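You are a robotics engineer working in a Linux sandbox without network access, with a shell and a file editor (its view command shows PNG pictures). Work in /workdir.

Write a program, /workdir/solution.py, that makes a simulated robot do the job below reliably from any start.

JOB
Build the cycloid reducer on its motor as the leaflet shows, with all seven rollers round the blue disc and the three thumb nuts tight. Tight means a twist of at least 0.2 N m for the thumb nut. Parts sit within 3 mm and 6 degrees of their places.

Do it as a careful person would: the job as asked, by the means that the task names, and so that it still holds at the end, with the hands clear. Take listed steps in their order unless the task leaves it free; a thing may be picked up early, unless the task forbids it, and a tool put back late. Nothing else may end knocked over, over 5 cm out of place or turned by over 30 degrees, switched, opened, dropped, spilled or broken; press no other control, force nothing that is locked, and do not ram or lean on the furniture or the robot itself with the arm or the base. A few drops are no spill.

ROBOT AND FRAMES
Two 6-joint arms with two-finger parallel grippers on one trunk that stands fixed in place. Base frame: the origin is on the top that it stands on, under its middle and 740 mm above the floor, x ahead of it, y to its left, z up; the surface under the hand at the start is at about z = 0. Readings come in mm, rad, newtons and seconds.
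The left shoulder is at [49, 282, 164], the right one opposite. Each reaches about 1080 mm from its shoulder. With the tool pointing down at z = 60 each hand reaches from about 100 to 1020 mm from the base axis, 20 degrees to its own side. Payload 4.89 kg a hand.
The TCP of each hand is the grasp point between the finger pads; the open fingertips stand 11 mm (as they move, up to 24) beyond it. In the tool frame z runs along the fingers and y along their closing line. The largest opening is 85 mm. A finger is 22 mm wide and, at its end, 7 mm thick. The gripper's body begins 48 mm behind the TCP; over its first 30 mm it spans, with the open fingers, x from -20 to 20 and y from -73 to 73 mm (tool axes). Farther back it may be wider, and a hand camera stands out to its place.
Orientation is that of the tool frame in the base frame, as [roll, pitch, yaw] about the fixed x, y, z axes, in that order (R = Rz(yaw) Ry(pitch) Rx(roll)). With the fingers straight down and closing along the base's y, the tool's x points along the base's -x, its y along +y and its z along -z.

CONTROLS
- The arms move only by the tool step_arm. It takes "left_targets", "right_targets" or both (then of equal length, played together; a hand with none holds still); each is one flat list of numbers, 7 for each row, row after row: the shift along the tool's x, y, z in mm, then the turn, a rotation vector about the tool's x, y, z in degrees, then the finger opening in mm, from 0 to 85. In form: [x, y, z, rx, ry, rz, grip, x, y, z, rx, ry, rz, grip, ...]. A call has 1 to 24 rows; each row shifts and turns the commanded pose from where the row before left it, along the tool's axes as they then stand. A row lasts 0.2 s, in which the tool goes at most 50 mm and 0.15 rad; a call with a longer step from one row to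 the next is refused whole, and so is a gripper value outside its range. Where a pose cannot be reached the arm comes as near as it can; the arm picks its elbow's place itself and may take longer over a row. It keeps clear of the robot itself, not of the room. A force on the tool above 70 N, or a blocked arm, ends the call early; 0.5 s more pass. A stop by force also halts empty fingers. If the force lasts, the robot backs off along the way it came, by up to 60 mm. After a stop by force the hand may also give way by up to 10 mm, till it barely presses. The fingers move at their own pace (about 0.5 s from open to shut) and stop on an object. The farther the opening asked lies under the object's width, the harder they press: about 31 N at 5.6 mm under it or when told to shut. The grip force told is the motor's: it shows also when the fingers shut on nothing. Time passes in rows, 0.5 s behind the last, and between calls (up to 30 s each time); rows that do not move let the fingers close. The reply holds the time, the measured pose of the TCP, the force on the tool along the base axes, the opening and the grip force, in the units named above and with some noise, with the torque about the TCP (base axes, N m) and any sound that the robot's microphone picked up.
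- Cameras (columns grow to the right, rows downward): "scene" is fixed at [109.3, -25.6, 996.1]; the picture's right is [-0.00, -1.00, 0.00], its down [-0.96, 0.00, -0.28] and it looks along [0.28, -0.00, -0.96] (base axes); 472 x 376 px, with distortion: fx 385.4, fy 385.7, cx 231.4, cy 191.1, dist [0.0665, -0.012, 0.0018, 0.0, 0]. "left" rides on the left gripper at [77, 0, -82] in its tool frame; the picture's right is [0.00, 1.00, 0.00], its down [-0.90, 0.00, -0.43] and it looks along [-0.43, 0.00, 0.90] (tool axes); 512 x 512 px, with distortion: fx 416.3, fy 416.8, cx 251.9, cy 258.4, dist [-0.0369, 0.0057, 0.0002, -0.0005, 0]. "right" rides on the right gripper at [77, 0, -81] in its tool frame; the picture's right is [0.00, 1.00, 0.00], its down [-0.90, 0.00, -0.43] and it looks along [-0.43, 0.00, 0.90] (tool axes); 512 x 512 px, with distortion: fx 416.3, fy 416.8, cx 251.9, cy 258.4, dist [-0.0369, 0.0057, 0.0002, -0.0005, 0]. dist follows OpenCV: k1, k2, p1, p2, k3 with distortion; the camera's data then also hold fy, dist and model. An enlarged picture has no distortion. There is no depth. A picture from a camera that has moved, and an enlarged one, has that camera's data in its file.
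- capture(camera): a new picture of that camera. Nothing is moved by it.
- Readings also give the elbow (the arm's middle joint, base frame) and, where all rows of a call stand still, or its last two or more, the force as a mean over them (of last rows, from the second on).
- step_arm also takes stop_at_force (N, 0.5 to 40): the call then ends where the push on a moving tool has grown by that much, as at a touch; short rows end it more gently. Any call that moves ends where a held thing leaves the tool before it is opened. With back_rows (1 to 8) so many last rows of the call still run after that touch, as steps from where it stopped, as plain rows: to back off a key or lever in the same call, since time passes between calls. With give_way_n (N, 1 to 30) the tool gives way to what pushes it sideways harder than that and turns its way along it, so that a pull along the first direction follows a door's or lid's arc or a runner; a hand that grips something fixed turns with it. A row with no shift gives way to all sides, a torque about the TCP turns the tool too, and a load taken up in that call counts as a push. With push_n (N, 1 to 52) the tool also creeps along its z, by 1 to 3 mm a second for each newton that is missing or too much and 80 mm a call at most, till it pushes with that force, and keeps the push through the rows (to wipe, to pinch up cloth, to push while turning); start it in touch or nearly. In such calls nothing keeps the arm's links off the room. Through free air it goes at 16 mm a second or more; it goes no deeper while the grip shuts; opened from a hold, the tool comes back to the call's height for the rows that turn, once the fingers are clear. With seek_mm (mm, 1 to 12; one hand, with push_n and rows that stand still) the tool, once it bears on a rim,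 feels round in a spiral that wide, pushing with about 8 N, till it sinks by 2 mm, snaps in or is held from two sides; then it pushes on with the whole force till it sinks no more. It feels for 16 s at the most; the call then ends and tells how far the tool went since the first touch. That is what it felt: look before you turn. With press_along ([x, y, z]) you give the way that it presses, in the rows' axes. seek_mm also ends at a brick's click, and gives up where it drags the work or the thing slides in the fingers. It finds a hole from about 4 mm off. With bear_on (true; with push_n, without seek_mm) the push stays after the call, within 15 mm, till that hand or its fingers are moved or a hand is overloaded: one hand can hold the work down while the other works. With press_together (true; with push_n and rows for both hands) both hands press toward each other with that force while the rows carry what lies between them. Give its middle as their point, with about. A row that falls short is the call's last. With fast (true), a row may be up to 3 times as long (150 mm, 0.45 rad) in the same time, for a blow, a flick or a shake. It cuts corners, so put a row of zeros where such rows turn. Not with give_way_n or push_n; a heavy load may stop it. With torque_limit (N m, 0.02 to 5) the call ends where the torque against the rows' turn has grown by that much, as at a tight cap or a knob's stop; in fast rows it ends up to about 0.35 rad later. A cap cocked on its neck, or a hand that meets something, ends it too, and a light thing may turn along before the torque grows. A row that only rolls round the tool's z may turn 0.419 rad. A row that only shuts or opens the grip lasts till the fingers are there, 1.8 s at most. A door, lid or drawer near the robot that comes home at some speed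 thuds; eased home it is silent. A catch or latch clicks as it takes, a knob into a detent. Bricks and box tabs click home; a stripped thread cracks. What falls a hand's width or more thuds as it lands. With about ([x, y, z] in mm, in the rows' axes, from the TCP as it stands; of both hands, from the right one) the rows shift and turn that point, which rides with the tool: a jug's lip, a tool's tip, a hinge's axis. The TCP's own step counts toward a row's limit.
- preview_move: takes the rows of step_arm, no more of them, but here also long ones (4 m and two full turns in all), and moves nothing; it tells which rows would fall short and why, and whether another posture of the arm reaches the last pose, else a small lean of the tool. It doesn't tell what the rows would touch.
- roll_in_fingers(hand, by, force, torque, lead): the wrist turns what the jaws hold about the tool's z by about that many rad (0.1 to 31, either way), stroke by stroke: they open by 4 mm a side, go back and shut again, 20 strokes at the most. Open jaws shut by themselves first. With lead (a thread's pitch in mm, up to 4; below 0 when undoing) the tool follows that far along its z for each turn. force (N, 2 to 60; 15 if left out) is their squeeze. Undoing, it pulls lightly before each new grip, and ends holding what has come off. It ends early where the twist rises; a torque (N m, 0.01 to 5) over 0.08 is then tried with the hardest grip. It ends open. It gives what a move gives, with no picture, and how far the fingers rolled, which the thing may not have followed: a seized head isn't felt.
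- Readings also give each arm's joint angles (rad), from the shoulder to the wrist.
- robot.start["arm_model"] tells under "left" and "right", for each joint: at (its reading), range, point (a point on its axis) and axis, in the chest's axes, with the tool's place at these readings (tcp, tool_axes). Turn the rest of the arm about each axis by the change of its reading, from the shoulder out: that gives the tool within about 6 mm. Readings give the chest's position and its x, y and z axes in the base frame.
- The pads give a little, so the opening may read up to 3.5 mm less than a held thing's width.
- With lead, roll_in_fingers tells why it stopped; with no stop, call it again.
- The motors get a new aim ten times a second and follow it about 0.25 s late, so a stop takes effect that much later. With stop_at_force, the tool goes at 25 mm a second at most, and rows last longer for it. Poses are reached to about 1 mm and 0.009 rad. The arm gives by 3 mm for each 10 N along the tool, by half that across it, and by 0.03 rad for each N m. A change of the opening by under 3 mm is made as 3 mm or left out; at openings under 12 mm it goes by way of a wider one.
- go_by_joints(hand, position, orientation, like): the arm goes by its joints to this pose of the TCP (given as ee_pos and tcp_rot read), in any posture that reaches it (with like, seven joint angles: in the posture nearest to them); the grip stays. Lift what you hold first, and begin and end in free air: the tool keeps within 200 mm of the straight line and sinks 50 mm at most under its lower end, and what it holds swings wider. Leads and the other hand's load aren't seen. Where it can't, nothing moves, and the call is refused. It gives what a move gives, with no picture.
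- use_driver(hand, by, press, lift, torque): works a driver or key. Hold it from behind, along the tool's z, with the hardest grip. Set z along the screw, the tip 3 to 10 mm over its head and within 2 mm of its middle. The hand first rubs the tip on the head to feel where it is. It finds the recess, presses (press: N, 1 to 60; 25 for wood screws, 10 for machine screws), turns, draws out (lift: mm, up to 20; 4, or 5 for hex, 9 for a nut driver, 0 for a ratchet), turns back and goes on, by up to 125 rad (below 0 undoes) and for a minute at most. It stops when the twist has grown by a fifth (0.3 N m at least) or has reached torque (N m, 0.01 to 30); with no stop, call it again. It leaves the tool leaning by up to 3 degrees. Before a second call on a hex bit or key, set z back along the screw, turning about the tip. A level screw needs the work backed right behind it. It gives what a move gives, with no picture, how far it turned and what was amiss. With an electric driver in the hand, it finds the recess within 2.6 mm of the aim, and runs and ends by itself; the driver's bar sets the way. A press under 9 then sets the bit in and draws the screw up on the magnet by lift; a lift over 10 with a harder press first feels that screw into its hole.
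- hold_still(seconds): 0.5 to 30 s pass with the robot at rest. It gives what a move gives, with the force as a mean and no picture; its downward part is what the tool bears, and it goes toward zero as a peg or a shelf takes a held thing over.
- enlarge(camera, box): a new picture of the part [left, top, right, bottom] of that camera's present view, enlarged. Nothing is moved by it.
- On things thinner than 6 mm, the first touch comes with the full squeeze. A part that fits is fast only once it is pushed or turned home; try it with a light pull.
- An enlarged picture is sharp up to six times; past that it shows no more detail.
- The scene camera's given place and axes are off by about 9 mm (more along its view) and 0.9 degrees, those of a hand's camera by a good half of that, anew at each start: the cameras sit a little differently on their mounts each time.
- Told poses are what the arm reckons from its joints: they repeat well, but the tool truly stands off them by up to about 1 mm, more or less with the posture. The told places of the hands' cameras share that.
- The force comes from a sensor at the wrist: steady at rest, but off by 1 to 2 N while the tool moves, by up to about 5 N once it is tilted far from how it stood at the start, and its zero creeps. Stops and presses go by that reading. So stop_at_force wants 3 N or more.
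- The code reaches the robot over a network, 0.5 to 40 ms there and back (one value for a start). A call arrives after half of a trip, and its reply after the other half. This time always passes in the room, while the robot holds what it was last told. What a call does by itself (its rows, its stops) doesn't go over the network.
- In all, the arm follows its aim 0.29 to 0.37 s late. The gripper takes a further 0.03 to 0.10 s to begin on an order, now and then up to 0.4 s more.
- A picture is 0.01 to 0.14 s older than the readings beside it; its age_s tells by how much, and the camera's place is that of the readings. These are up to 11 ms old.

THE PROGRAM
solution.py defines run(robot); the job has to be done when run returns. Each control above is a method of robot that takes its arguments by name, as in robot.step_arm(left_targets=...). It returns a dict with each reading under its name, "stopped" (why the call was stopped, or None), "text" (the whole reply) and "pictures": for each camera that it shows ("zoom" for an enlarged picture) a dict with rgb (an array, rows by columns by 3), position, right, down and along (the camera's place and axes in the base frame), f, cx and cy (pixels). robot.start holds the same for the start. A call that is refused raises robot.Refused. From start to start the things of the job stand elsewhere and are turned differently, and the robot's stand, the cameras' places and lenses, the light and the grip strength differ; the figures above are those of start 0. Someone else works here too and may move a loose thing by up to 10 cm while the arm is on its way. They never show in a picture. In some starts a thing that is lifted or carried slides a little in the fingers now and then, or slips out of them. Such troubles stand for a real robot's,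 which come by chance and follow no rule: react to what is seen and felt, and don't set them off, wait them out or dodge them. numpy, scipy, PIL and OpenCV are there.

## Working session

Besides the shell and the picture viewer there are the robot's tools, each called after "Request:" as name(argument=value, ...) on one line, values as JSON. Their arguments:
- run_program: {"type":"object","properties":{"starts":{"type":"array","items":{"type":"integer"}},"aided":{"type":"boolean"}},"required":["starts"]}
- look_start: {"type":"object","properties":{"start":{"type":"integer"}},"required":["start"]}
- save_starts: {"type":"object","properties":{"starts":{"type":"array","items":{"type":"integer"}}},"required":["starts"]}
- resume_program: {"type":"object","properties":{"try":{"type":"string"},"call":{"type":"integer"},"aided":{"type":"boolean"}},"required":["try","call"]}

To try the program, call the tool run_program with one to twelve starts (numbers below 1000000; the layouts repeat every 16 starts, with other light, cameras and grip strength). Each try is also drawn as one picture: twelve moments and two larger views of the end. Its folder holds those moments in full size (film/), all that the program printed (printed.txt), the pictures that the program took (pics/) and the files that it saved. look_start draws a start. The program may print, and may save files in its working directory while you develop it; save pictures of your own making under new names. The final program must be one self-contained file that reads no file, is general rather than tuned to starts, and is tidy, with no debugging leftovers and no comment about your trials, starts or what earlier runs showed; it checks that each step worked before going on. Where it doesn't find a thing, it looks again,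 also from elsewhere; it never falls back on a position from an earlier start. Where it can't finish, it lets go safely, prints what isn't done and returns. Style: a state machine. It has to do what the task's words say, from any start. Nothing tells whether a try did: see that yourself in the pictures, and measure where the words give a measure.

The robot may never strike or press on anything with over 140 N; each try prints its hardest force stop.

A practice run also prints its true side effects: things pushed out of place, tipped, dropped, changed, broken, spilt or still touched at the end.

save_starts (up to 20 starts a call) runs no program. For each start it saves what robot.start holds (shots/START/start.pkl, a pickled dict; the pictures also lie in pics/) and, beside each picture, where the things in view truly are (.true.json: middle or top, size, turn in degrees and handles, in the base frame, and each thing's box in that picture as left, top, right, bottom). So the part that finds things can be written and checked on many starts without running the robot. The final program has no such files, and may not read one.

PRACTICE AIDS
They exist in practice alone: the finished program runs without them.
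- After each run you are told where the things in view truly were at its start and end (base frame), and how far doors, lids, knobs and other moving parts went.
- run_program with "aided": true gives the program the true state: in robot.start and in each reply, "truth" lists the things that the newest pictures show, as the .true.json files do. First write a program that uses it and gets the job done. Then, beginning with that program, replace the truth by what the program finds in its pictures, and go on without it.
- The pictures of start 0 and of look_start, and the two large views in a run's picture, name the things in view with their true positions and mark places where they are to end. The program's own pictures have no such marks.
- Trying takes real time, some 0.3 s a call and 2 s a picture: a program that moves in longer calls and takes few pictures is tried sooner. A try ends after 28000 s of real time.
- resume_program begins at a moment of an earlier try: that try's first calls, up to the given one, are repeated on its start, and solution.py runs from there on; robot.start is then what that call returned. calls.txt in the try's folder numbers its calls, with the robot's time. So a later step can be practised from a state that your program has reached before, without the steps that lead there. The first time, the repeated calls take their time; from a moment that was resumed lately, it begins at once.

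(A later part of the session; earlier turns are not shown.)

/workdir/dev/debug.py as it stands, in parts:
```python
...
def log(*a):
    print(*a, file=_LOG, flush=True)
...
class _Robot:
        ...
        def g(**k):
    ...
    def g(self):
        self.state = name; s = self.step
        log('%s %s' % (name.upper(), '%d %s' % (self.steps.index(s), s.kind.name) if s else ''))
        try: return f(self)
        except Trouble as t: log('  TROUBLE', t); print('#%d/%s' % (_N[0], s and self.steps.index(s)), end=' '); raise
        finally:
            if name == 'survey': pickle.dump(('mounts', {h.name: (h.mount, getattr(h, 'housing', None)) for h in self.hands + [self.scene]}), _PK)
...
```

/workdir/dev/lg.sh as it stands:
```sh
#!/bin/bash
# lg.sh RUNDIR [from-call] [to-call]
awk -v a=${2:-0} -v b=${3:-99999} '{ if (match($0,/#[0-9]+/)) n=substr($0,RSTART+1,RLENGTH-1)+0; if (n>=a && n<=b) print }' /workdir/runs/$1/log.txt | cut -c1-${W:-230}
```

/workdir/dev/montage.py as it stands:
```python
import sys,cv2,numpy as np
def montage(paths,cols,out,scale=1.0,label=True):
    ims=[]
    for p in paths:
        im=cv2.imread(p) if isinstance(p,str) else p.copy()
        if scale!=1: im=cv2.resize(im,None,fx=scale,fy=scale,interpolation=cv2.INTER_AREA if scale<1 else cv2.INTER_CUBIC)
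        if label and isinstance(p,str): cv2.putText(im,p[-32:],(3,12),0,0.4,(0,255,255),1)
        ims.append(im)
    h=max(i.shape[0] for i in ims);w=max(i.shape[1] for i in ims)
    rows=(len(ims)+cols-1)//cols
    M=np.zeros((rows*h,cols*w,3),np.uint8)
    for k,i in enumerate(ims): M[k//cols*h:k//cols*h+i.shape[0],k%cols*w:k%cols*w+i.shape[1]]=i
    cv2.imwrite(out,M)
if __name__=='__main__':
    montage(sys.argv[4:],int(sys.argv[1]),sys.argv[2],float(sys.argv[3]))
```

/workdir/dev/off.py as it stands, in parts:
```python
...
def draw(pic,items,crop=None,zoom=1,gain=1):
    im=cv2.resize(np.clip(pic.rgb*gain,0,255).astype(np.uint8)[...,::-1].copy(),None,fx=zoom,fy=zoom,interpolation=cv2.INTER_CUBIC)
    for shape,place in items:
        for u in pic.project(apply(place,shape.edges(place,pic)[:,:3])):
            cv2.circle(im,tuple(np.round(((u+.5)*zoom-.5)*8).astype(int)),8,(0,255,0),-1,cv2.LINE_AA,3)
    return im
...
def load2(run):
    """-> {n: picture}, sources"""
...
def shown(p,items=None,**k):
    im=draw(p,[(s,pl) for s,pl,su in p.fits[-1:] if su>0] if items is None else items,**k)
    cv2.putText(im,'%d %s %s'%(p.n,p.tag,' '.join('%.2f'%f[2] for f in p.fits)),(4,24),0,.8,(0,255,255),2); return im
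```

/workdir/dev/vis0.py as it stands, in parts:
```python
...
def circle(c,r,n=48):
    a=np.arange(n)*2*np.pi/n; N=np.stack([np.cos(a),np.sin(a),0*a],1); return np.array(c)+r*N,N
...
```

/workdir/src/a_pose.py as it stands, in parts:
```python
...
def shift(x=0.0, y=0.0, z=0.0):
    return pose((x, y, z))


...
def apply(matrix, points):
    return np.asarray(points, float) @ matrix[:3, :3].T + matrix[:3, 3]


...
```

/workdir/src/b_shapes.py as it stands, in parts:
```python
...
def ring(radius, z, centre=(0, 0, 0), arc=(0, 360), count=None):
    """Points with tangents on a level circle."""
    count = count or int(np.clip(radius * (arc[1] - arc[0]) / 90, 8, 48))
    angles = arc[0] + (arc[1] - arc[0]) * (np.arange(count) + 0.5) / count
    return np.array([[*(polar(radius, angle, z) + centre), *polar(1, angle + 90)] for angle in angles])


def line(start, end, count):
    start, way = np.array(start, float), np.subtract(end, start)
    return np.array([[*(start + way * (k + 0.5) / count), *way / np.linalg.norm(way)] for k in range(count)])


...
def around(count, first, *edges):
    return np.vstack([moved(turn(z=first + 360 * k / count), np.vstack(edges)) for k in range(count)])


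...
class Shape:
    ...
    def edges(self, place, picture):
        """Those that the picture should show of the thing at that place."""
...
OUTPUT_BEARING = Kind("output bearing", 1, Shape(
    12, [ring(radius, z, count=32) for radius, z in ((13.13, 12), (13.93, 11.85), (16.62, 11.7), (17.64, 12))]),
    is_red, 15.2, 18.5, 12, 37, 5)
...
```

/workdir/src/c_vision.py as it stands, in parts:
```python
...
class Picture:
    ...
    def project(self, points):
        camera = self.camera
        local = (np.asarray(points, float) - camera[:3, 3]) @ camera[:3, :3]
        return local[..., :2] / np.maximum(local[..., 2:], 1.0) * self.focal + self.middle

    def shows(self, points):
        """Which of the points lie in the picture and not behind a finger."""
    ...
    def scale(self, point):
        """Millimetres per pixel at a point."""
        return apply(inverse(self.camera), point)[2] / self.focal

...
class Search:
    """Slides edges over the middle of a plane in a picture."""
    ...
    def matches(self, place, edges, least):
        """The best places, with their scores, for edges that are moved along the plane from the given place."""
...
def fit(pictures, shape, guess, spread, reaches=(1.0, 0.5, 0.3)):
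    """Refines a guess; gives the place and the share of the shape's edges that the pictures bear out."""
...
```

```bash
cd /workdir && W=200 dev/lg.sh 019_start22 240 410 | grep -v "preview" | cut -c1-210
```

```text
   #243 t285/417 l   w22.0 F[0.8 0.5 0.8] at [159. 129.  79.]  
   pic 244 ROLLER: moved [-0.13  0.11 -0.  ] tilt [-0. -0.] yaw -0.8 support 0.87
PICK 6 roller
   #245 t286/420 l   w22.0 F[0.3 0.3 0.6] at [159. 129.  60.]  
   #246 t288/421 l  stop=8 w22.0 F[0.1 1.  0.7] at [159. 129.  46.]  
   #247 t289/422 l   w12.0 F[-0.1  0.7  0.8] at [159. 129.  46.]  
   pic 248 ROLLER: moved [-0.35 -0.35  0.  ] tilt [-0.03 -0.03] yaw 0.0 support 0.94
CARRY 6 roller
   #250 t291/425 l   w4.0 F[-0.3  0.5  0.1] at [181. 116.  96.]  stopped in row 5 (left hand): the held thing left the tool
  TROUBLE stopped in row 5 (left hand): the held thing left the tool; the commanded pose is now the measured one
RECOVER 6 roller
   #251 t292/427 l   w22.0 F[0.2 0.6 0.2] at [181. 116.  96.]  
   #252 t294/428 l   w22.0 F[ 0.3  1.  -0.9] at [181. 116. 140.]  
CHOOSE 6 roller
SEARCH 6 roller
   #254 t296/430 l   w85.2 F[ 0.   0.5 -0.1] at [174. 120. 238.]  
   found []
   #261 t300/438 l   w85.2 F[0.3 1.3 0.3] at [177. 109. 238.]  
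   found []
   #268 t304/446 l   w85.2 F[ 0.   0.3 -0.3] at [400. 250. 429.]  
   #269 t309/450 l   w85.2 F[ 0.4  0.3 -0.2] at [134. 814. 429.]  
   #270 t310/451 l   w85.2 F[ 1.3  0.1 -0.3] at [ 60. 820. 429.]  
   found [('roller', 338, 456, 0)]
CHOOSE 6 roller
   #286 t317/466 l   w85.2 F[ 0.3  1.1 -0.2] at [408. 327. 429.]  
   #287 t318/467 l   w85.2 F[0.5 0.8 0.2] at [399. 250. 429.]  
APPROACH 6 roller
   #291 t323/471 l   w22.4 F[ 0.2 -0.2  0.3] at [141.  89.  80.]  
   pic 292 ROLLER: moved [-0.43 -0.08  0.  ] tilt [ 0. -0.] yaw 1.5 support 0.92
PICK 6 roller
   #293 t324/473 l   w22.4 F[0.4 0.8 0.5] at [142.  88.  60.]  
   #294 t326/474 l  stop=8 w22.4 F[ 0.3 -0.5  0.6] at [141.  88.  45.]  
   #295 t327/475 l   w12.0 F[ 0.2 -0.7  1. ] at [141.  88.  45.]  
   pic 296 ROLLER: moved [0.22 0.23 0.  ] tilt [0.04 0.02] yaw 0.0 support 0.95
CARRY 6 roller
   #298 t332/483 l   w12.0 F[0.1 0.2 0. ] rel [-0.12 -0.22 32.01] tilt [-0.09  0.1 ] yaw 0.2  
ALIGN 6 roller
   pic 299 ROLLER: moved [-0.  0.  0.] tilt [0.25 0.05] yaw -0.0 support 0.95
INSERT 6 roller
   #300 t333/485 l   w12.0 F[-1.1  0.3  0.2] rel [ 0.28 -0.08 22.01] tilt [-0.09  0.1 ] yaw 0.2  
   #301 t335/491 l  stop=5 w12.0 F[0.3 0.1 1.4] rel [-0.04 -0.04 -0.39] tilt [-0.09  0.1 ] yaw 0.2  stopped in row 10 (left hand): touch
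RELEASE 6 roller
   #302 t337/494 l   w17.6 F[0.  0.1 1.2] rel [-0.04 -0.04 -0.39] tilt [-0.09  0.1 ] yaw 0.2  
   #303 t339/495 l   w17.6 F[ 0.3 -0.1 -0.4] at [418. -26. 128.]  
CHECK 6 roller
   #305 t341/497 l   w85.2 F[ 0.9  0.6 -0.1] at [381. -31. 160.]  
   pic 306 OUTLINE: moved [ 0.01  0.21 -0.  ] tilt [-0. -0.] yaw 0.0 support 0.82
   #308 t342/499 l   w85.2 F[ 1.   0.2 -0.2] at [381. -31. 160.]  
   pic 309 ROLLER: moved [-0.15 -0.1  -0.45] tilt [-0.07 -0.07] yaw -2.0 support 0.78
CHOOSE 7 roller
APPROACH 7 roller
   #313 t347/504 l   w22.0 F[-0.1  0.7  0.4] at [337. 456.  79.]  
   pic 314 ROLLER: moved [ 5.76 -0.03  0.  ] tilt [-0.  0.] yaw 1.8 support 0.58
PICK 7 roller
   #315 t348/506 l   w22.4 F[-3.1 -0.5 12.7] at [343. 457.  63.] OFF[ 0.5  0.4 -3.3][-0.4  0.3  0. ] 
   #316 t349/507 l   w22.4 F[-6.7 -2.  23.5] at [343. 458.  64.] OFF[-0.3  0.2 -3.5][-0.3  0.1  0. ] 
  TROUBLE the arm does not get there
RECOVER 7 roller
   #317 t351/509 l   w22.4 F[-6.7 -2.1 23.4] at [343. 458.  64.]  
   #318 t353/511 l   w22.0 F[ 0.  -0.5 -0.5] at [343. 458. 134.] OFF[-0.5  0.7  6.5][ 0.6 -0.6 -0. ] 
   #319 t354/512 l   w22.0 F[ 0.6  0.2 -0.2] at [343. 457. 140.]  
CHOOSE 7 roller
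SEARCH 7 roller
   #321 t356/514 l   w85.2 F[ 0.5  0.2 -0.2] at [338. 452. 238.]  
   found [('roller', 332, 515, 0)]
CHOOSE 7 roller
APPROACH 7 roller
   #330 t360/521 l   w22.0 F[0.1 0.7 0.2] at [331. 514.  79.]  
   pic 331 ROLLER: moved [4.28 1.28 0.  ] tilt [0. 0.] yaw 0.1 support 0.58
PICK 7 roller
   #332 t361/523 l   w22.0 F[-4.5 -1.6 11.3] at [335. 516.  64.] OFF[ 1.2 -0.2 -3.5][-0.2  0.3  0. ] 
   #333 t362/525 l   w22.4 F[-7.1 -5.6 23.1] at [335. 517.  64.] OFF[ 0.6  0.  -3.5][-0.2  0.5 -0. ] 
  TROUBLE the arm does not get there
RECOVER 7 roller
   #334 t363/526 l   w22.4 F[-6.9 -5.4 23.1] at [336. 517.  64.]  
   #335 t366/529 l   w22.0 F[-0.1  0.6 -0.5] at [335. 517. 134.] OFF[-0.2  0.2  6.3][ 0.4 -0.5  0.1] 
   #336 t367/529 l   w22.0 F[-0.4  0.  -0.5] at [335. 517. 140.]  
CHOOSE 7 roller
SEARCH 7 roller
   #338 t369/531 l   w85.2 F[-0.1  0.5 -0.1] at [331. 512. 238.]  
   found [('roller', 328, 631, 0)]
CHOOSE 7 roller
APPROACH 7 roller
   #347 t373/539 l   w22.0 F[0.1 0.8 0.2] at [327. 631.  79.]  
   pic 348 ROLLER: moved [ 2.67  5.07 -0.  ] tilt [-0. -0.] yaw -6.2 support 0.39
  TROUBLE the roller is not where it was
RECOVER 7 roller
   #349 t374/541 l   w22.0 F[0.1 1.1 0.4] at [327. 630.  79.]  
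   #350 t377/542 l   w22.0 F[ 0.9  0.  -0.8] at [327. 631. 139.]  
CHOOSE 7 roller
SEARCH 7 roller
   #352 t379/544 l   w85.2 F[ 0.4  0.5 -0.5] at [326. 624. 238.]  
   found [('roller', 294, 615, 0)]
CHOOSE 7 roller
APPROACH 7 roller
   #361 t382/551 l   w22.0 F[0.2 0.2 1.4] at [294. 615.  79.]  
   pic 362 ROLLER: moved [-5.8  -6.04 -0.  ] tilt [ 0. -0.] yaw 0.9 support 0.46
PICK 7 roller
   #363 t384/553 l   w22.0 F[0.1 0.9 0.3] at [289. 608.  60.]  
   #364 t385/554 l  stop=8 w22.0 F[ 1.   1.2 -0.1] at [289. 609.  46.]  
   #365 t386/555 l   w4.0 F[0.7 1.  0.1] at [289. 608.  46.]  
   pic 366 ROLLER: moved [ 0. -0.  0.] tilt [0. 0.] yaw -0.0 support 0.00
  TROUBLE the fingers do not hold the roller well
RECOVER 7 roller
   #367 t388/557 l   w22.0 F[0.7 0.9 0.2] at [289. 608.  46.]  
   #368 t391/559 l   w22.0 F[ 0.4  0.8 -1.1] at [288. 608. 140.]  
CHOOSE 7 roller
SEARCH 7 roller
   #370 t393/560 l   w85.2 F[ 0.4 -0.2 -1. ] at [286. 601. 238.]  
   found [('roller', 292, 614, 0)]
CHOOSE 7 roller
APPROACH 7 roller
   #379 t397/567 l   w22.4 F[0.7 0.3 0.9] at [292. 614.  79.]  
   pic 380 ROLLER: moved [-1.07 -6.76 -0.  ] tilt [-0.  0.] yaw -3.4 support 0.47
PICK 7 roller
   #381 t398/569 l   w22.4 F[0.4 0.4 0.2] at [292. 608.  60.]  
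   #382 t400/570 l  stop=8 w22.4 F[0.2 0.7 0.4] at [292. 608.  46.]  
   #383 t401/571 l   w4.4 F[0.4 0.4 0.3] at [292. 608.  46.]  
   pic 384 ROLLER: moved [-0.  0.  0.] tilt [0. 0.] yaw -0.0 support 0.00
  TROUBLE the fingers do not hold the roller well
RECOVER 7 roller
   #385 t402/573 l   w22.4 F[0.5 0.4 0.1] at [292. 608.  46.]  
   #386 t405/575 l   w22.4 F[ 0.2  0.5 -1.1] at [292. 607. 140.]  
CHOOSE 7 roller
SEARCH 7 roller
   #388 t408/576 l   w85.2 F[ 0.8  0.5 -0.8] at [293. 600. 238.]  
   found [('roller', 327, 627, 0)]
CHOOSE 7 roller
APPROACH 7 roller
   #397 t411/583 l   w22.0 F[0.  0.4 0.5] at [327. 626.  79.]  
   pic 398 ROLLER: moved [-1.09  6.9  -0.  ] tilt [-0. -0.] yaw -7.2 support 0.54
PICK 7 roller
   #399 t412/585 l   w22.0 F[1.3 0.  0.4] at [327. 634.  60.]  
   #400 t414/586 l  stop=8 w22.0 F[0.2 0.8 0.7] at [327. 634.  45.]  
   #401 t415/587 l   w10.4 F[-5.1  0.3  1.4] at [325. 634.  45.]  
   pic 402 ROLLER: moved [0.31 2.79 0.  ] tilt [-0.01 -0.  ] yaw 0.0 support 0.69
CARRY 7 roller
   #404 t416/589 l   w10.4 F[0.6 0.1 0. ] at [325. 634.  47.]  stopped in row 3 (left hand): the force on the tool passed its limit at 70 N (the readings are from after the stop)
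  TROUBLE stopped in row 3 (left hand): the force on the tool passed its limit at 70 N (the readings are from after the stop); the commanded pose is now the measured one
RECOVER 7 roller
PUT_DOWN 7 roller
   #406 t418/591 l   w10.4 F[ 0.   0.3 -4.3] at [325. 633.  50.]  stopped in row 3 (left hand): the force on the tool passed its limit at 83 N (the readings are from after the stop)
  TROUBLE stopped in row 3 (left hand): the force on the tool passed its limit at 83 N (the readings are from after the stop); the commanded pose is now the measured one
RECOVER 7 roller
PUT_DOWN 7 roller
   #408 t419/593 l   w10.4 F[ 0.7  0.3 -5.2] at [325. 632.  51.]  stopped in row 3 (left hand): the force on the tool passed its limit at 76 N (the readings are from after the stop)
  TROUBLE stopped in row 3 (left hand): the force on the tool passed its limit at 76 N (the readings are from after the stop); the commanded pose is now the measured one
RECOVER 7 roller
PUT_DOWN 7 roller
   #410 t421/595 l   w10.4 F[ 0.3  0.5 -7.9] at [325. 632.  51.]  stopped in row 3 (left hand): the force on the tool passed its limit at 74 N (the readings are from after the stop)
  TROUBLE stopped in row 3 (left hand): the force on the tool passed its limit at 74 N (the readings are from after the stop); the commanded pose is now the measured one
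RECOVER 7 roller
PUT_DOWN 7 roller
```

View /workdir/runs/019_start22/film.png

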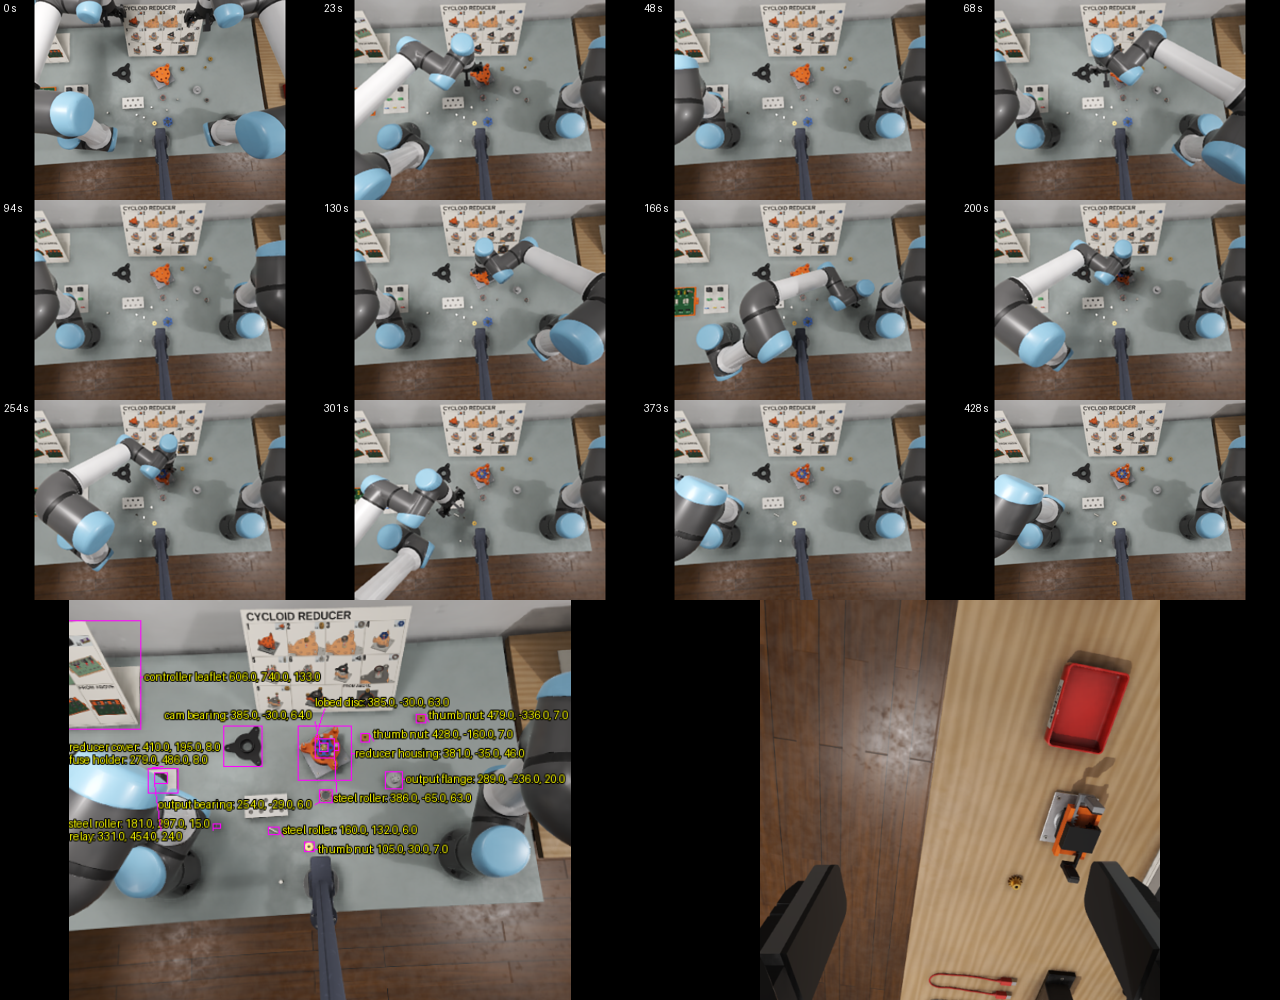

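```bash
cd /workdir && W=190 dev/lg.sh 019_start26 178 300 | cut -c1-190 | awk '/preview/{c++; if(c>6)next} {print}' | head -120
```

```text
   #179 t214/307 l   w22.0 F[ 0.  -0.3 -0.3] at [ 169. -117.   78.]  
   pic 180 ROLLER: moved [-0.14  0.83 -0.  ] tilt [-0.  0.] yaw -2.4 support 0.89
PICK 3 roller
   #181 t216/309 l   w22.0 F[ 0.  -0.2 -0.1] at [ 168. -116.   60.]  
   #182 t217/310 l  stop=8 w22.0 F[ 0.3 -0.2 -0.4] at [ 169. -116.   45.]  
   #183 t218/312 l   w12.0 F[ 0.3 -0.1 -0.2] at [ 169. -116.   45.]  
   pic 184 ROLLER: moved [0.13 0.11 0.  ] tilt [0.03 0.01] yaw -0.0 support 0.99
CARRY 3 roller
   #186 t221/316 l   w3.6 F[-0.3 -0.2 -1.1] at [250. -37. 158.]  heard: thud | stopped in row 10 (left hand): the held thing left the tool
  TROUBLE stopped in row 10 (left hand): the held thing left the tool; the commanded pose is now the measured one
RECOVER 3 roller
   #187 t222/317 l   w21.6 F[-0.3 -0.2 -0.7] at [250. -37. 158.]  
   #188 t223/318 l   w21.6 F[-0.3 -0.5 -0.7] at [250. -37. 158.]  
CHOOSE 3 roller
SEARCH 3 roller
   #190 t225/319 l   w85.2 F[ 0.2 -0.1 -0.4] at [238. -34. 235.]  
   found [('roller', 260, 36, 0)]
CHOOSE 3 roller
APPROACH 3 roller
   #199 t229/328 l   w22.4 F[-0.2 -0.2 -0.2] at [385.  34.  79.]  
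   pic 200 ROLLER: moved [-0.87 -0.23 -0.  ] tilt [-0. -0.] yaw -3.1 support 0.92
PICK 3 roller
   #201 t230/330 l   w22.4 F[ 0.2 -0.4 -0.2] at [384.  34.  60.]  
   #202 t232/331 l  stop=8 w22.4 F[ 0.5 -0.2 -0.4] at [384.  34.  46.]  
   #203 t233/332 l   w12.0 F[ 0.4 -0.1 -0.2] at [384.  34.  46.]  
   pic 204 ROLLER: moved [-0.18 -0.23  0.  ] tilt [-0.  0.] yaw 0.0 support 0.97
CARRY 3 roller
   #206 t236/337 l   w12.0 F[ 0.2 -0.7 -0.5] rel [ 0.11 -0.59 31.6 ] tilt [-0.01  0.2 ] yaw -0.2  
ALIGN 3 roller
   pic 207 ROLLER: moved [ 0.03 -0.05  0.  ] tilt [-0.27  0.25] yaw -0.0 support 0.93
INSERT 3 roller
   #208 t237/339 l   w12.0 F[ 0.  -0.3 -0.5] rel [ 0.2  -0.38 22.3 ] tilt [-0.01  0.2 ] yaw -0.2  
   #209 t240/344 l  stop=5 w12.0 F[ 0.4 -0.2  0.4] rel [ 0.24 -0.2   0.1 ] tilt [-0.07  0.1 ] yaw -0.2  stopped in row 10 (left hand): touch
RELEASE 3 roller
   #210 t241/347 l   w18.0 F[ 0.4 -0.2 -0.2] rel [ 0.1  -0.29  0.  ] tilt [-0.01  0.2 ] yaw -0.2  
   #211 t243/348 l   w18.0 F[ 0.1 -0.1 -1.1] at [293.   6. 128.]  
CHECK 3 roller
   #213 t245/350 l   w85.2 F[ 0.2 -0.2 -0.9] at [269. -23. 156.]  
   pic 214 OUTLINE: moved [-0.19 -0.13 -0.  ] tilt [ 0. -0.] yaw -0.0 support 0.86
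   #216 t246/352 l   w85.2 F[ 0.2 -0.1 -1.1] at [269. -23. 156.]  
   pic 217 ROLLER: moved [-0.01  0.47 -0.39] tilt [-0.08  0.04] yaw -2.7 support 0.90
CHOOSE 4 roller
APPROACH 4 roller
   #221 t250/356 l   w22.0 F[ 0.3 -0.6 -0.3] at [385. 292.  79.]  
   pic 222 ROLLER: moved [-0.55 -0.31 -0.  ] tilt [-0. -0.] yaw -2.4 support 0.88
PICK 4 roller
   #223 t251/358 l   w22.0 F[ 0.1 -0.3 -0.4] at [384. 292.  60.]  
   #224 t252/359 l  stop=8 w22.0 F[ 0.4  0.1 -0.3] at [384. 292.  46.]  
   #225 t254/361 l   w11.6 F[ 0.1  0.2 -0.2] at [384. 292.  46.]  
   pic 226 ROLLER: moved [-0.38  0.82  0.  ] tilt [-0.    0.01] yaw 0.0 support 0.96
CARRY 4 roller
   #228 t259/367 l   w11.6 F[-0.1 -0.6 -1. ] rel [ 0.23  0.55 31.5 ] tilt [-0.11  0.06] yaw 0.2  
ALIGN 4 roller
   pic 229 ROLLER: moved [ 0.04 -0.01  0.  ] tilt [-0.3   0.34] yaw -0.0 support 0.92
INSERT 4 roller
   #230 t260/369 l   w11.6 F[ 0.   0.  -0.3] rel [ 0.22  0.75 22.3 ] tilt [-0.11  0.06] yaw 0.2  
   #231 t262/372 l  stop=5 w11.6 F[ 0.  -0.3 -1. ] rel [-0.15  0.22  8.8 ] tilt [-0.11  0.06] yaw 0.2  stopped in row 7 (left hand): touch
   #232 t263/377 l  stop=8 w11.6 F[ 0.1 -0.3  0.7] rel [0.45 0.25 0.  ] tilt [-0.11  0.06] yaw -0.2  stopped in row 5 (left hand): touch
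RELEASE 4 roller
   #233 t265/379 l   w18.0 F[ 0.2 -0.2 -0.1] rel [0.45 0.25 0.  ] tilt [-0.11  0.06] yaw -0.2  
   #234 t266/380 l   w18.0 F[ 0.1 -0.4 -1.1] at [264.   8. 128.]  
CHECK 4 roller
   #236 t268/383 l   w85.2 F[ 0.3  0.2 -0.6] at [268. -23. 156.]  
   pic 237 OUTLINE: moved [ 0.46 -0.02 -0.  ] tilt [ 0. -0.] yaw 0.1 support 0.85
   #239 t270/385 l   w85.2 F[ 0.1  0.3 -0.5] at [269. -24. 156.]  
   pic 240 ROLLER: moved [ 0.19  0.39 -0.57] tilt [0.02 0.06] yaw 4.6 support 0.88
CHOOSE 5 roller
APPROACH 5 roller
   #244 t273/389 l   w21.6 F[ 0.2 -0.3 -0.1] at [432.  42.  79.]  
   pic 245 ROLLER: moved [-0.63 -0.66 -0.  ] tilt [-0. -0.] yaw 0.9 support 0.88
PICK 5 roller
   #246 t274/391 l   w21.6 F[ 0.3  0.  -0.2] at [431.  41.  60.]  
   #247 t275/392 l  stop=8 w21.6 F[ 0.4 -0.1 -0.1] at [431.  41.  45.]  
   #248 t277/393 l   w11.6 F[ 0.2 -0.1 -0.2] at [431.  41.  45.]  
   pic 249 ROLLER: moved [0.4  0.09 0.  ] tilt [0.02 0.02] yaw -0.0 support 0.92
CARRY 5 roller
   #251 t280/398 l   w11.6 F[ 0.2 -0.2 -0.4] rel [ 0.58  0.5  32.3 ] tilt [0.01 0.17] yaw -0.1  
ALIGN 5 roller
   pic 252 ROLLER: moved [ 0.04 -0.04  0.  ] tilt [0.03 0.59] yaw -0.1 support 0.90
INSERT 5 roller
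   #253 t281/400 l   w11.6 F[ 0.  -0.2 -0.7] rel [-0.51  0.25 22.  ] tilt [0.01 0.17] yaw -0.1  
   #254 t283/404 l  stop=5 w11.6 F[ 0.2  0.  -0.2] rel [0.18 0.58 8.7 ] tilt [0.01 0.17] yaw -0.1  stopped in row 7 (left hand): touch
   #255 t285/410 l  stop=8 w11.6 F[-0.2 -0.3  0.4] rel [ 0.1   0.08 -0.3 ] tilt [0.01 0.17] yaw -0.1  stopped in row 5 (left hand): touch
RELEASE 5 roller
   #256 t286/412 l   w18.0 F[ 0.1 -0.4  0. ] rel [ 0.1   0.08 -0.4 ] tilt [0.01 0.17] yaw -0.1  
   #257 t288/413 l   w18.0 F[ 0.2 -0.5 -1.1] at [309. -18. 128.]  
CHECK 5 roller
   #259 t290/415 l   w85.2 F[ 0.5 -0.4 -1.2] at [269. -26. 156.]  
   pic 260 OUTLINE: moved [-0.25  0.07 -0.  ] tilt [0. 0.] yaw 0.0 support 0.87
   #262 t291/418 l   w85.2 F[ 0.6 -0.2 -0.9] at [269. -26. 156.]  
   pic 263 ROLLER: moved [ 0.33  0.49 -0.31] tilt [ 0.21 -0.06] yaw -0.3 support 0.80
CHOOSE 6 roller
  TROUBLE no hand reaches the roller
RECOVER 6 roller
   #264 t293/421 l   w22.4 F[ 0.5 -0.2 -1. ] at [269. -26. 156.]  
   #265 t294/421 l   w22.4 F[ 0.5 -0.2 -0.9] at [269. -26. 156.]  
CHOOSE 6 roller
SEARCH 6 roller
   #267 t296/423 l   w85.2 F[ 0.  -0.8 -0.5] at [249.  33. 234.]  
   found []
   #274 t301/432 l   w85.2 F[ 0.4 -0.1 -0.7] at [263.  25. 234.]  
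   found [('roller', 244, -84, 0)]
CHOOSE 6 roller
  TROUBLE no hand reaches the roller
RECOVER 6 roller
   #280 t303/439 l   w22.4 F[ 0.4 -0.2 -0.8] at [263.  25. 234.]  
   #281 t304/440 l   w22.4 F[ 0.5 -0.1 -0.7] at [263.  25. 234.]  
CHOOSE 6 roller
SEARCH 6 roller
   #283 t306/442 l   w84.8 F[ 0.4  0.3 -1. ] at [246. -96. 234.]  
   found [('roller', 218, -64, 0)]
CHOOSE 6 roller
APPROACH 6 roller
   #292 t311/450 l   w21.6 F[ 0.4 -0.3  0. ] at [218. -64.  79.]  
   pic 293 ROLLER: moved [ 5.44 -3.24  0.  ] tilt [0. 0.] yaw 2.5 support 0.51
PICK 6 roller
   #294 t312/452 l   w21.6 F[ 0.3 -0.3 -0.2] at [223. -68.  61.]  
   #295 t314/454 l  stop=8 w21.6 F[ 0.2 -0.3 -0.4] at [223. -68.  46.]  
   #296 t315/458 l   w11.6 F[ 0.5 -0.1 -0.2] at [223. -68.  46.]  
   pic 297 ROLLER: moved [ 1.38 -0.44  0.  ] tilt [ 0.01 -0.03] yaw 0.0 support 0.69
```

```bash
cd /workdir && for r in 019_start21 019_start30 017_start4; do echo == $r; grep -B4 -A12 "left the tool" runs/$r/log.txt | grep -v "TROUBLE\|preview" | cut -c1-170 | head -24; done; echo; echo approach supports; cat runs/019_*/log.txt | awk '/^[A-Z]/{st=$1} /pic/{ if(st=="APPROACH"||st=="PICK"||st=="ALIGN") print st,$3,$NF}' | sort | awk '{k=$1" "$2; a[k]=a[k]" "$3} END{for(k in a) print k,substr(a[k],1,130)}' | sort
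```

```text
== 019_start21
   #182 t208/321 r  stop=8 w62.1 F[-0.7  0.5  0.7] at [  33. -164.   24.]  
   #183 t209/323 r   w52.8 F[-0.8 -0.4  0.2] at [  33. -164.   24.]  
   pic 184 DISC: moved [ 0.07 -0.04  0.  ] tilt [-0.04 -0.04] yaw 0.6 support 1.00
CARRY 2 blue disc
   #186 t212/328 r   w44.2 F[-0.1 -0.2  0.6] at [ 111. -141.   73.]  stopped in row 7 (right hand): the held thing left the tool
RECOVER 2 blue disc
   #187 t213/329 r   w63.4 F[-0.1 -0.1  0.6] at [ 111. -141.   73.]  
   #188 t215/330 r   w63.4 F[ 0.3 -0.4  0.2] at [ 110. -141.  140.]  
CHOOSE 2 blue disc
SEARCH 2 blue disc
   #190 t218/332 r   w85.1 F[0.2 0.7 0.8] at [ 110. -143.  249.]  
   found [('blue disc', 64, -154, 0)]
CHOOSE 2 blue disc
APPROACH 2 blue disc
   #199 t221/340 r   w62.1 F[-0.1  0.2  0.5] at [  64. -154.   56.]  
   pic 200 DISC: moved [-0.04 -0.43  0.  ] tilt [-0. -0.] yaw 60.0 support 1.00
PICK 2 blue disc
== 019_start30
   #149 t186/284 l  stop=8 w62.7 F[-0.2 -0.7  1.3] at [ 438. -120.   23.]  
   #150 t188/286 l   w52.9 F[ 0.3 -0.3  1.1] at [ 438. -120.   23.]  
   pic 151 DISC: moved [0.05 0.09 0.  ] tilt [-0.    0.09] yaw -0.2 support 0.99
CARRY 2 blue disc
   #153 t190/289 l   w44.8 F[-0.1 -0.4  0.8] at [392. -86.  73.]  stopped in row 6 (left hand): the held thing left the tool
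RECOVER 2 blue disc
   #154 t191/290 l   w62.7 F[ 0.1 -0.6  0.8] at [392. -86.  73.]  
   #155 t193/293 l   w62.7 F[-0.1 -0.5  0. ] at [391. -86. 140.]  
CHOOSE 2 blue disc
SEARCH 2 blue disc
   #157 t196/294 l   w84.8 F[ 0.1 -0.9  0. ] at [388. -74. 240.]  
   found [('blue disc', 429, -112, 0)]
CHOOSE 2 blue disc
APPROACH 2 blue disc
   #166 t199/302 l   w62.7 F[ 0.3 -0.5  1. ] at [ 428. -112.   56.]  
   pic 167 DISC: moved [0.21 0.31 0.  ] tilt [-0.  0.] yaw 60.0 support 1.00
PICK 2 blue disc
== 017_start4
   #74 t98 l  {'stop_at_force': 8} w24.3 F[-0.4  0.2  0.2]   
   #75 t99 l   w14.4 F[-0.1  0.2  1. ]   
   pic 76: moved [0.12 0.17 0.  ] tilt [-0.05 -0.02] yaw 0.6 support 1.00 | free [0.35 0.53 0.78] [-0.48 -0.12]
CARRY 0 eccentric cam
   #78 t102 l   w6.5 F[-0.2 -0.2  0.3] at [ 347. -101.  139.] OFF heard: thud | stopped in row 11 (left hand): the held thing left the tool; the commanded pose is now the
RECOVER 0 eccentric cam
   #79 t103 l   w24.3 F[-0.1 -0.3  0.1] at [ 347. -101.  139.]  
   #80 t104 l   w24.3 F[-0.4 -0.3 -0.4] at [ 348. -101.  150.]  
CHOOSE 0 eccentric cam
SEARCH 0 eccentric cam
   #82 t109 l   w85.1 F[ 0.7 -0.3  0.1]   
CHOOSE 0 eccentric cam
APPROACH 0 eccentric cam
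   #91 t113 l   w24.7 F[-0.3 -0.4  0.1]   
   pic 92: moved [ 0.68 -0.48  0.  ] tilt [ 0. -0.] yaw -1.7 support 1.00 | free [-0.22  0.46  0.9 ] [ 0.12 -0.11]
PICK 0 eccentric cam
   #93 t115 l   w24.7 F[0.2 0.  0.5]   

approach supports
ALIGN CAM:  0.98 1.00 1.00 1.00 1.00 1.00 1.00 1.00 1.00 1.00 1.00 1.00
ALIGN CAM_BEARING:  0.86 0.88 0.89 0.91 0.91 0.91 0.92 0.93 0.95 0.95 0.95 0.98
ALIGN COVER:  0.60 0.89 0.95 0.96 0.97 0.98 0.99
ALIGN DISC:  0.97 0.99 0.99 0.99 1.00 1.00 1.00 1.00 1.00
ALIGN FLANGE:  0.96 0.96 0.97 0.97 0.97 0.98 0.99
ALIGN NUT:  0.93 0.97 0.98
ALIGN OUTPUT_BEARING:  0.87 0.88 0.90 0.92 0.93 0.94 0.96
ALIGN ROLLER:  0.87 0.87 0.88 0.88 0.89 0.90 0.91 0.91 0.92 0.92 0.92 0.92 0.92 0.93 0.93 0.93 0.93 0.94 0.94 0.95 0.95 0.95 0.95 0.95 0.95 0.95
APPROACH CAM:  0.00 0.99 0.99 0.99 0.99 0.99 0.99 0.99 1.00 1.00 1.00 1.00 1.00
APPROACH CAM_BEARING:  0.00 0.00 0.00 0.00 0.00 0.00 0.00 0.00 0.00 0.00 0.00 0.18 0.32 0.51 0.59 0.77 0.78 0.83 0.83 0.83 0.84 0.86 0.87 0.90 0.90 0.90
APPROACH COVER:  0.91 0.95 0.95 0.96 0.99 0.99 1.00
APPROACH DISC:  0.72 1.00 1.00 1.00 1.00 1.00 1.00 1.00 1.00 1.00 1.00
APPROACH FLANGE:  0.00 0.96 0.97 0.98 0.99 0.99 0.99 1.00
APPROACH NUT:  0.89 0.93 0.94
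APPROACH OUTPUT_BEARING:  0.54 0.58 0.83 0.83 0.87 0.88 0.88 0.88 0.89 0.92
APPROACH ROLLER:  0.39 0.46 0.47 0.51 0.54 0.58 0.58 0.80 0.82 0.83 0.84 0.85 0.85 0.86 0.86 0.87 0.87 0.87 0.87 0.88 0.88 0.88 0.88 0.88 0.89 0.89
PICK CAM:  1.00 1.00 1.00 1.00 1.00 1.00 1.00 1.00 1.00 1.00 1.00 1.00
PICK CAM_BEARING:  0.87 0.89 0.93 0.94 0.95 0.96 0.96 0.96 0.96 0.96 0.97 0.98 0.98 0.98 0.99
PICK COVER:  0.89 0.94 0.95 0.97 0.98 0.99 1.00
PICK DISC:  0.97 0.98 0.99 0.99 0.99 1.00 1.00 1.00 1.00 1.00 1.00
PICK FLANGE:  0.95 0.97 0.98 0.99 0.99 1.00 1.00
PICK NUT:  0.83 0.98 0.99
PICK OUTPUT_BEARING:  0.00 0.42 0.50 0.85 0.88 0.88 0.88 0.92 0.93 0.95
PICK ROLLER:  0.00 0.00 0.69 0.69 0.89 0.90 0.90 0.90 0.91 0.91 0.92 0.92 0.92 0.92 0.92 0.92 0.92 0.92 0.93 0.93 0.93 0.93 0.94 0.94 0.94 0.95
```

```bash
cd /workdir && for s in 17 30; do grep -A22 "^APPROACH 12" runs/019_start$s/log.txt | grep "pic\|found" | head -5| cut -c1-170; done; cat > dev/t.py <<'EOF'
exec(open('/workdir/dev/off.py').read())
ims=[]
P,H=load2('019_start26')
for n in (191,275,293,297): ims.append(shown(P[n]))
for S in (17,30):
    P,H=load2('019_start%d'%S)
    ps=[p for p in P.values() if p.log['step']==12 and p.tag in('approach','pick')][:2]
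    ims+=[shown(p) for p in ps]
montage(ims,4,'/workdir/dev/m1.png',0.85)
EOF
python3 dev/t.py
```

```text
   pic 371 OUTPUT_BEARING: moved [ 0.25  0.09 -0.  ] tilt [-0.  0.] yaw 1.0 support 0.88
   pic 375 OUTPUT_BEARING: moved [ 2.95 -1.9   0.  ] tilt [-0.01 -0.01] yaw -0.0 support 0.42
   found [('output bearing', 419, -283, 0)]
   pic 389 OUTPUT_BEARING: moved [-0.12  0.67 -0.  ] tilt [-0.  0.] yaw -10.3 support 0.87
   pic 393 OUTPUT_BEARING: moved [-0.22 -0.34  0.  ] tilt [-0.06 -0.03] yaw 5.8 support 0.85
   pic 408 OUTPUT_BEARING: moved [-0.15  0.54  0.  ] tilt [0. 0.] yaw -5.3 support 0.58
   pic 412 OUTPUT_BEARING: moved [0. 0. 0.] tilt [0. 0.] yaw -0.0 support 0.00
   found [('output bearing', 67, -73, 0)]
   pic 429 OUTPUT_BEARING: moved [-0.23 -0.16  0.  ] tilt [0. 0.] yaw -2.5 support 0.83
   pic 433 OUTPUT_BEARING: moved [-0.53  0.41  0.  ] tilt [0.01 0.13] yaw 1.7 support 0.88
```

View /workdir/dev/m1.png

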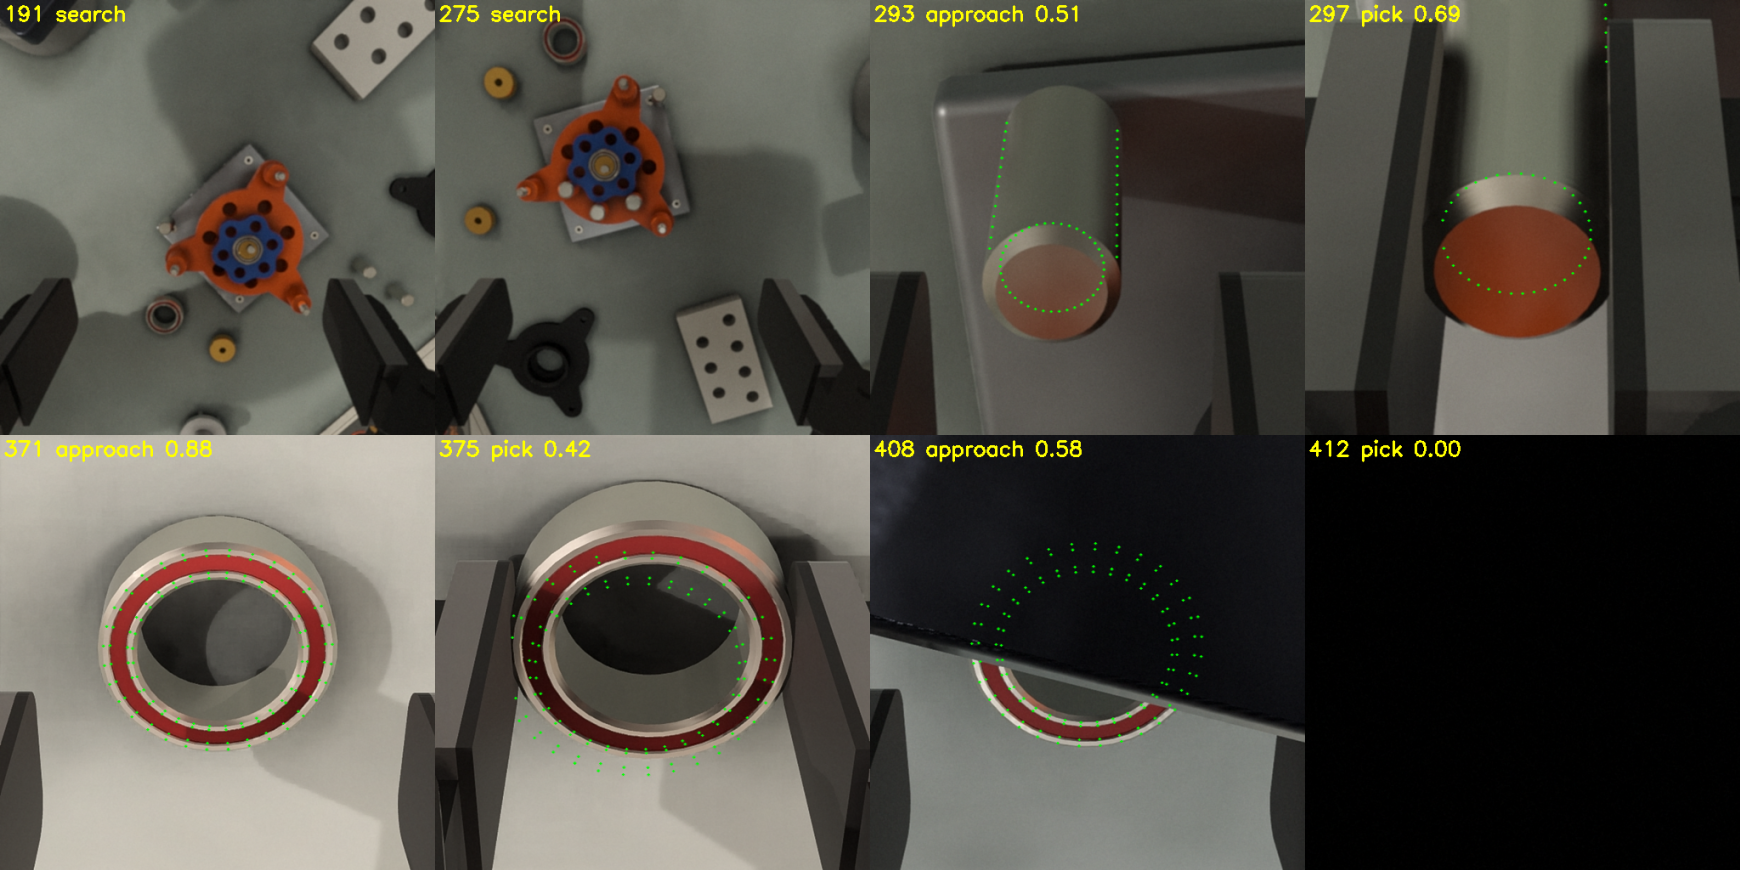

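```bash
cd /workdir && cat > dev/t.py <<'EOF'
exec(open('/workdir/dev/off.py').read())
P,H=load2('019_start17')
p=P[375]; g=P[371].fits[-1][1]
k=OUTPUT_BEARING; shape=k.shape
plane=g@shift(z=12); step=max(p.scale(plane[:3,3]),shape.extent/90,.25)
s=Search(p,plane,shape.extent+7,step)
for sc,pl in s.matches(g,shape.edges(g,p),0.1)[:5]:
    f,su=fit([p],shape,pl,(2,2,.01,.1,.1,3)); print(round(sc,2),(pl-g)[:3,3],(f-g)[:3,3],su)
f,su=fit([p],shape,g,(2,2,.01,.1,.1,3)); print((f-g)[:3,3],su)
P,H=load2('019_start30')
def mark(p,pts,col=(0,255,0),im=None):
    im=draw(p,[]) if im is None else im
    for u in p.project(pts): cv2.circle(im,tuple(np.round(u*8).astype(int)),8,col,-1,cv2.LINE_AA,3)
    return im
ims=[]
for p in P.values():
    if p.tag=='survey' and p.shows(np.array([[0,0,0.],[0,0,100]])).all():
        ims.append(mark(p,np.vstack([ring(r,z)[:,:3] for r,z in((50,0),(50,100))])))
print(len(ims))
ims=ims[:6]
P,H=load2('019_start26'); h=H['left'].housing
sq=np.vstack([around(4,0,line((55,-55,z),(55,55,z),40))[:,:3] for z in(0,10)])
for p in [p for p in P.values() if p.tag=='survey' and p.source.name=='left'][15:19][::3]: ims.append(mark(p,apply(h,sq)))
montage(ims,4,'/workdir/dev/m1.png',0.85)
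EOF
python3 dev/t.py
```

```text
0.94 [0. 0. 0.] [-0.05 -0.    0.  ] 0.9024752378463745
0.53 [ 3.53 -1.69  0.  ] [ 3.17 -1.77  0.  ] 0.40207695960998535
0.5 [-3.76  0.19 -0.  ] [-3.69  0.13  0.  ] 0.3933144807815552
0.5 [-1.55  2.98 -0.  ] [-1.52  3.07  0.  ] 0.4214361608028412
0.49 [ 0.19  3.76 -0.  ] [0.2  3.82 0.  ] 0.42576587200164795
[-0.05 -0.    0.  ] 0.9024752378463745
5
```

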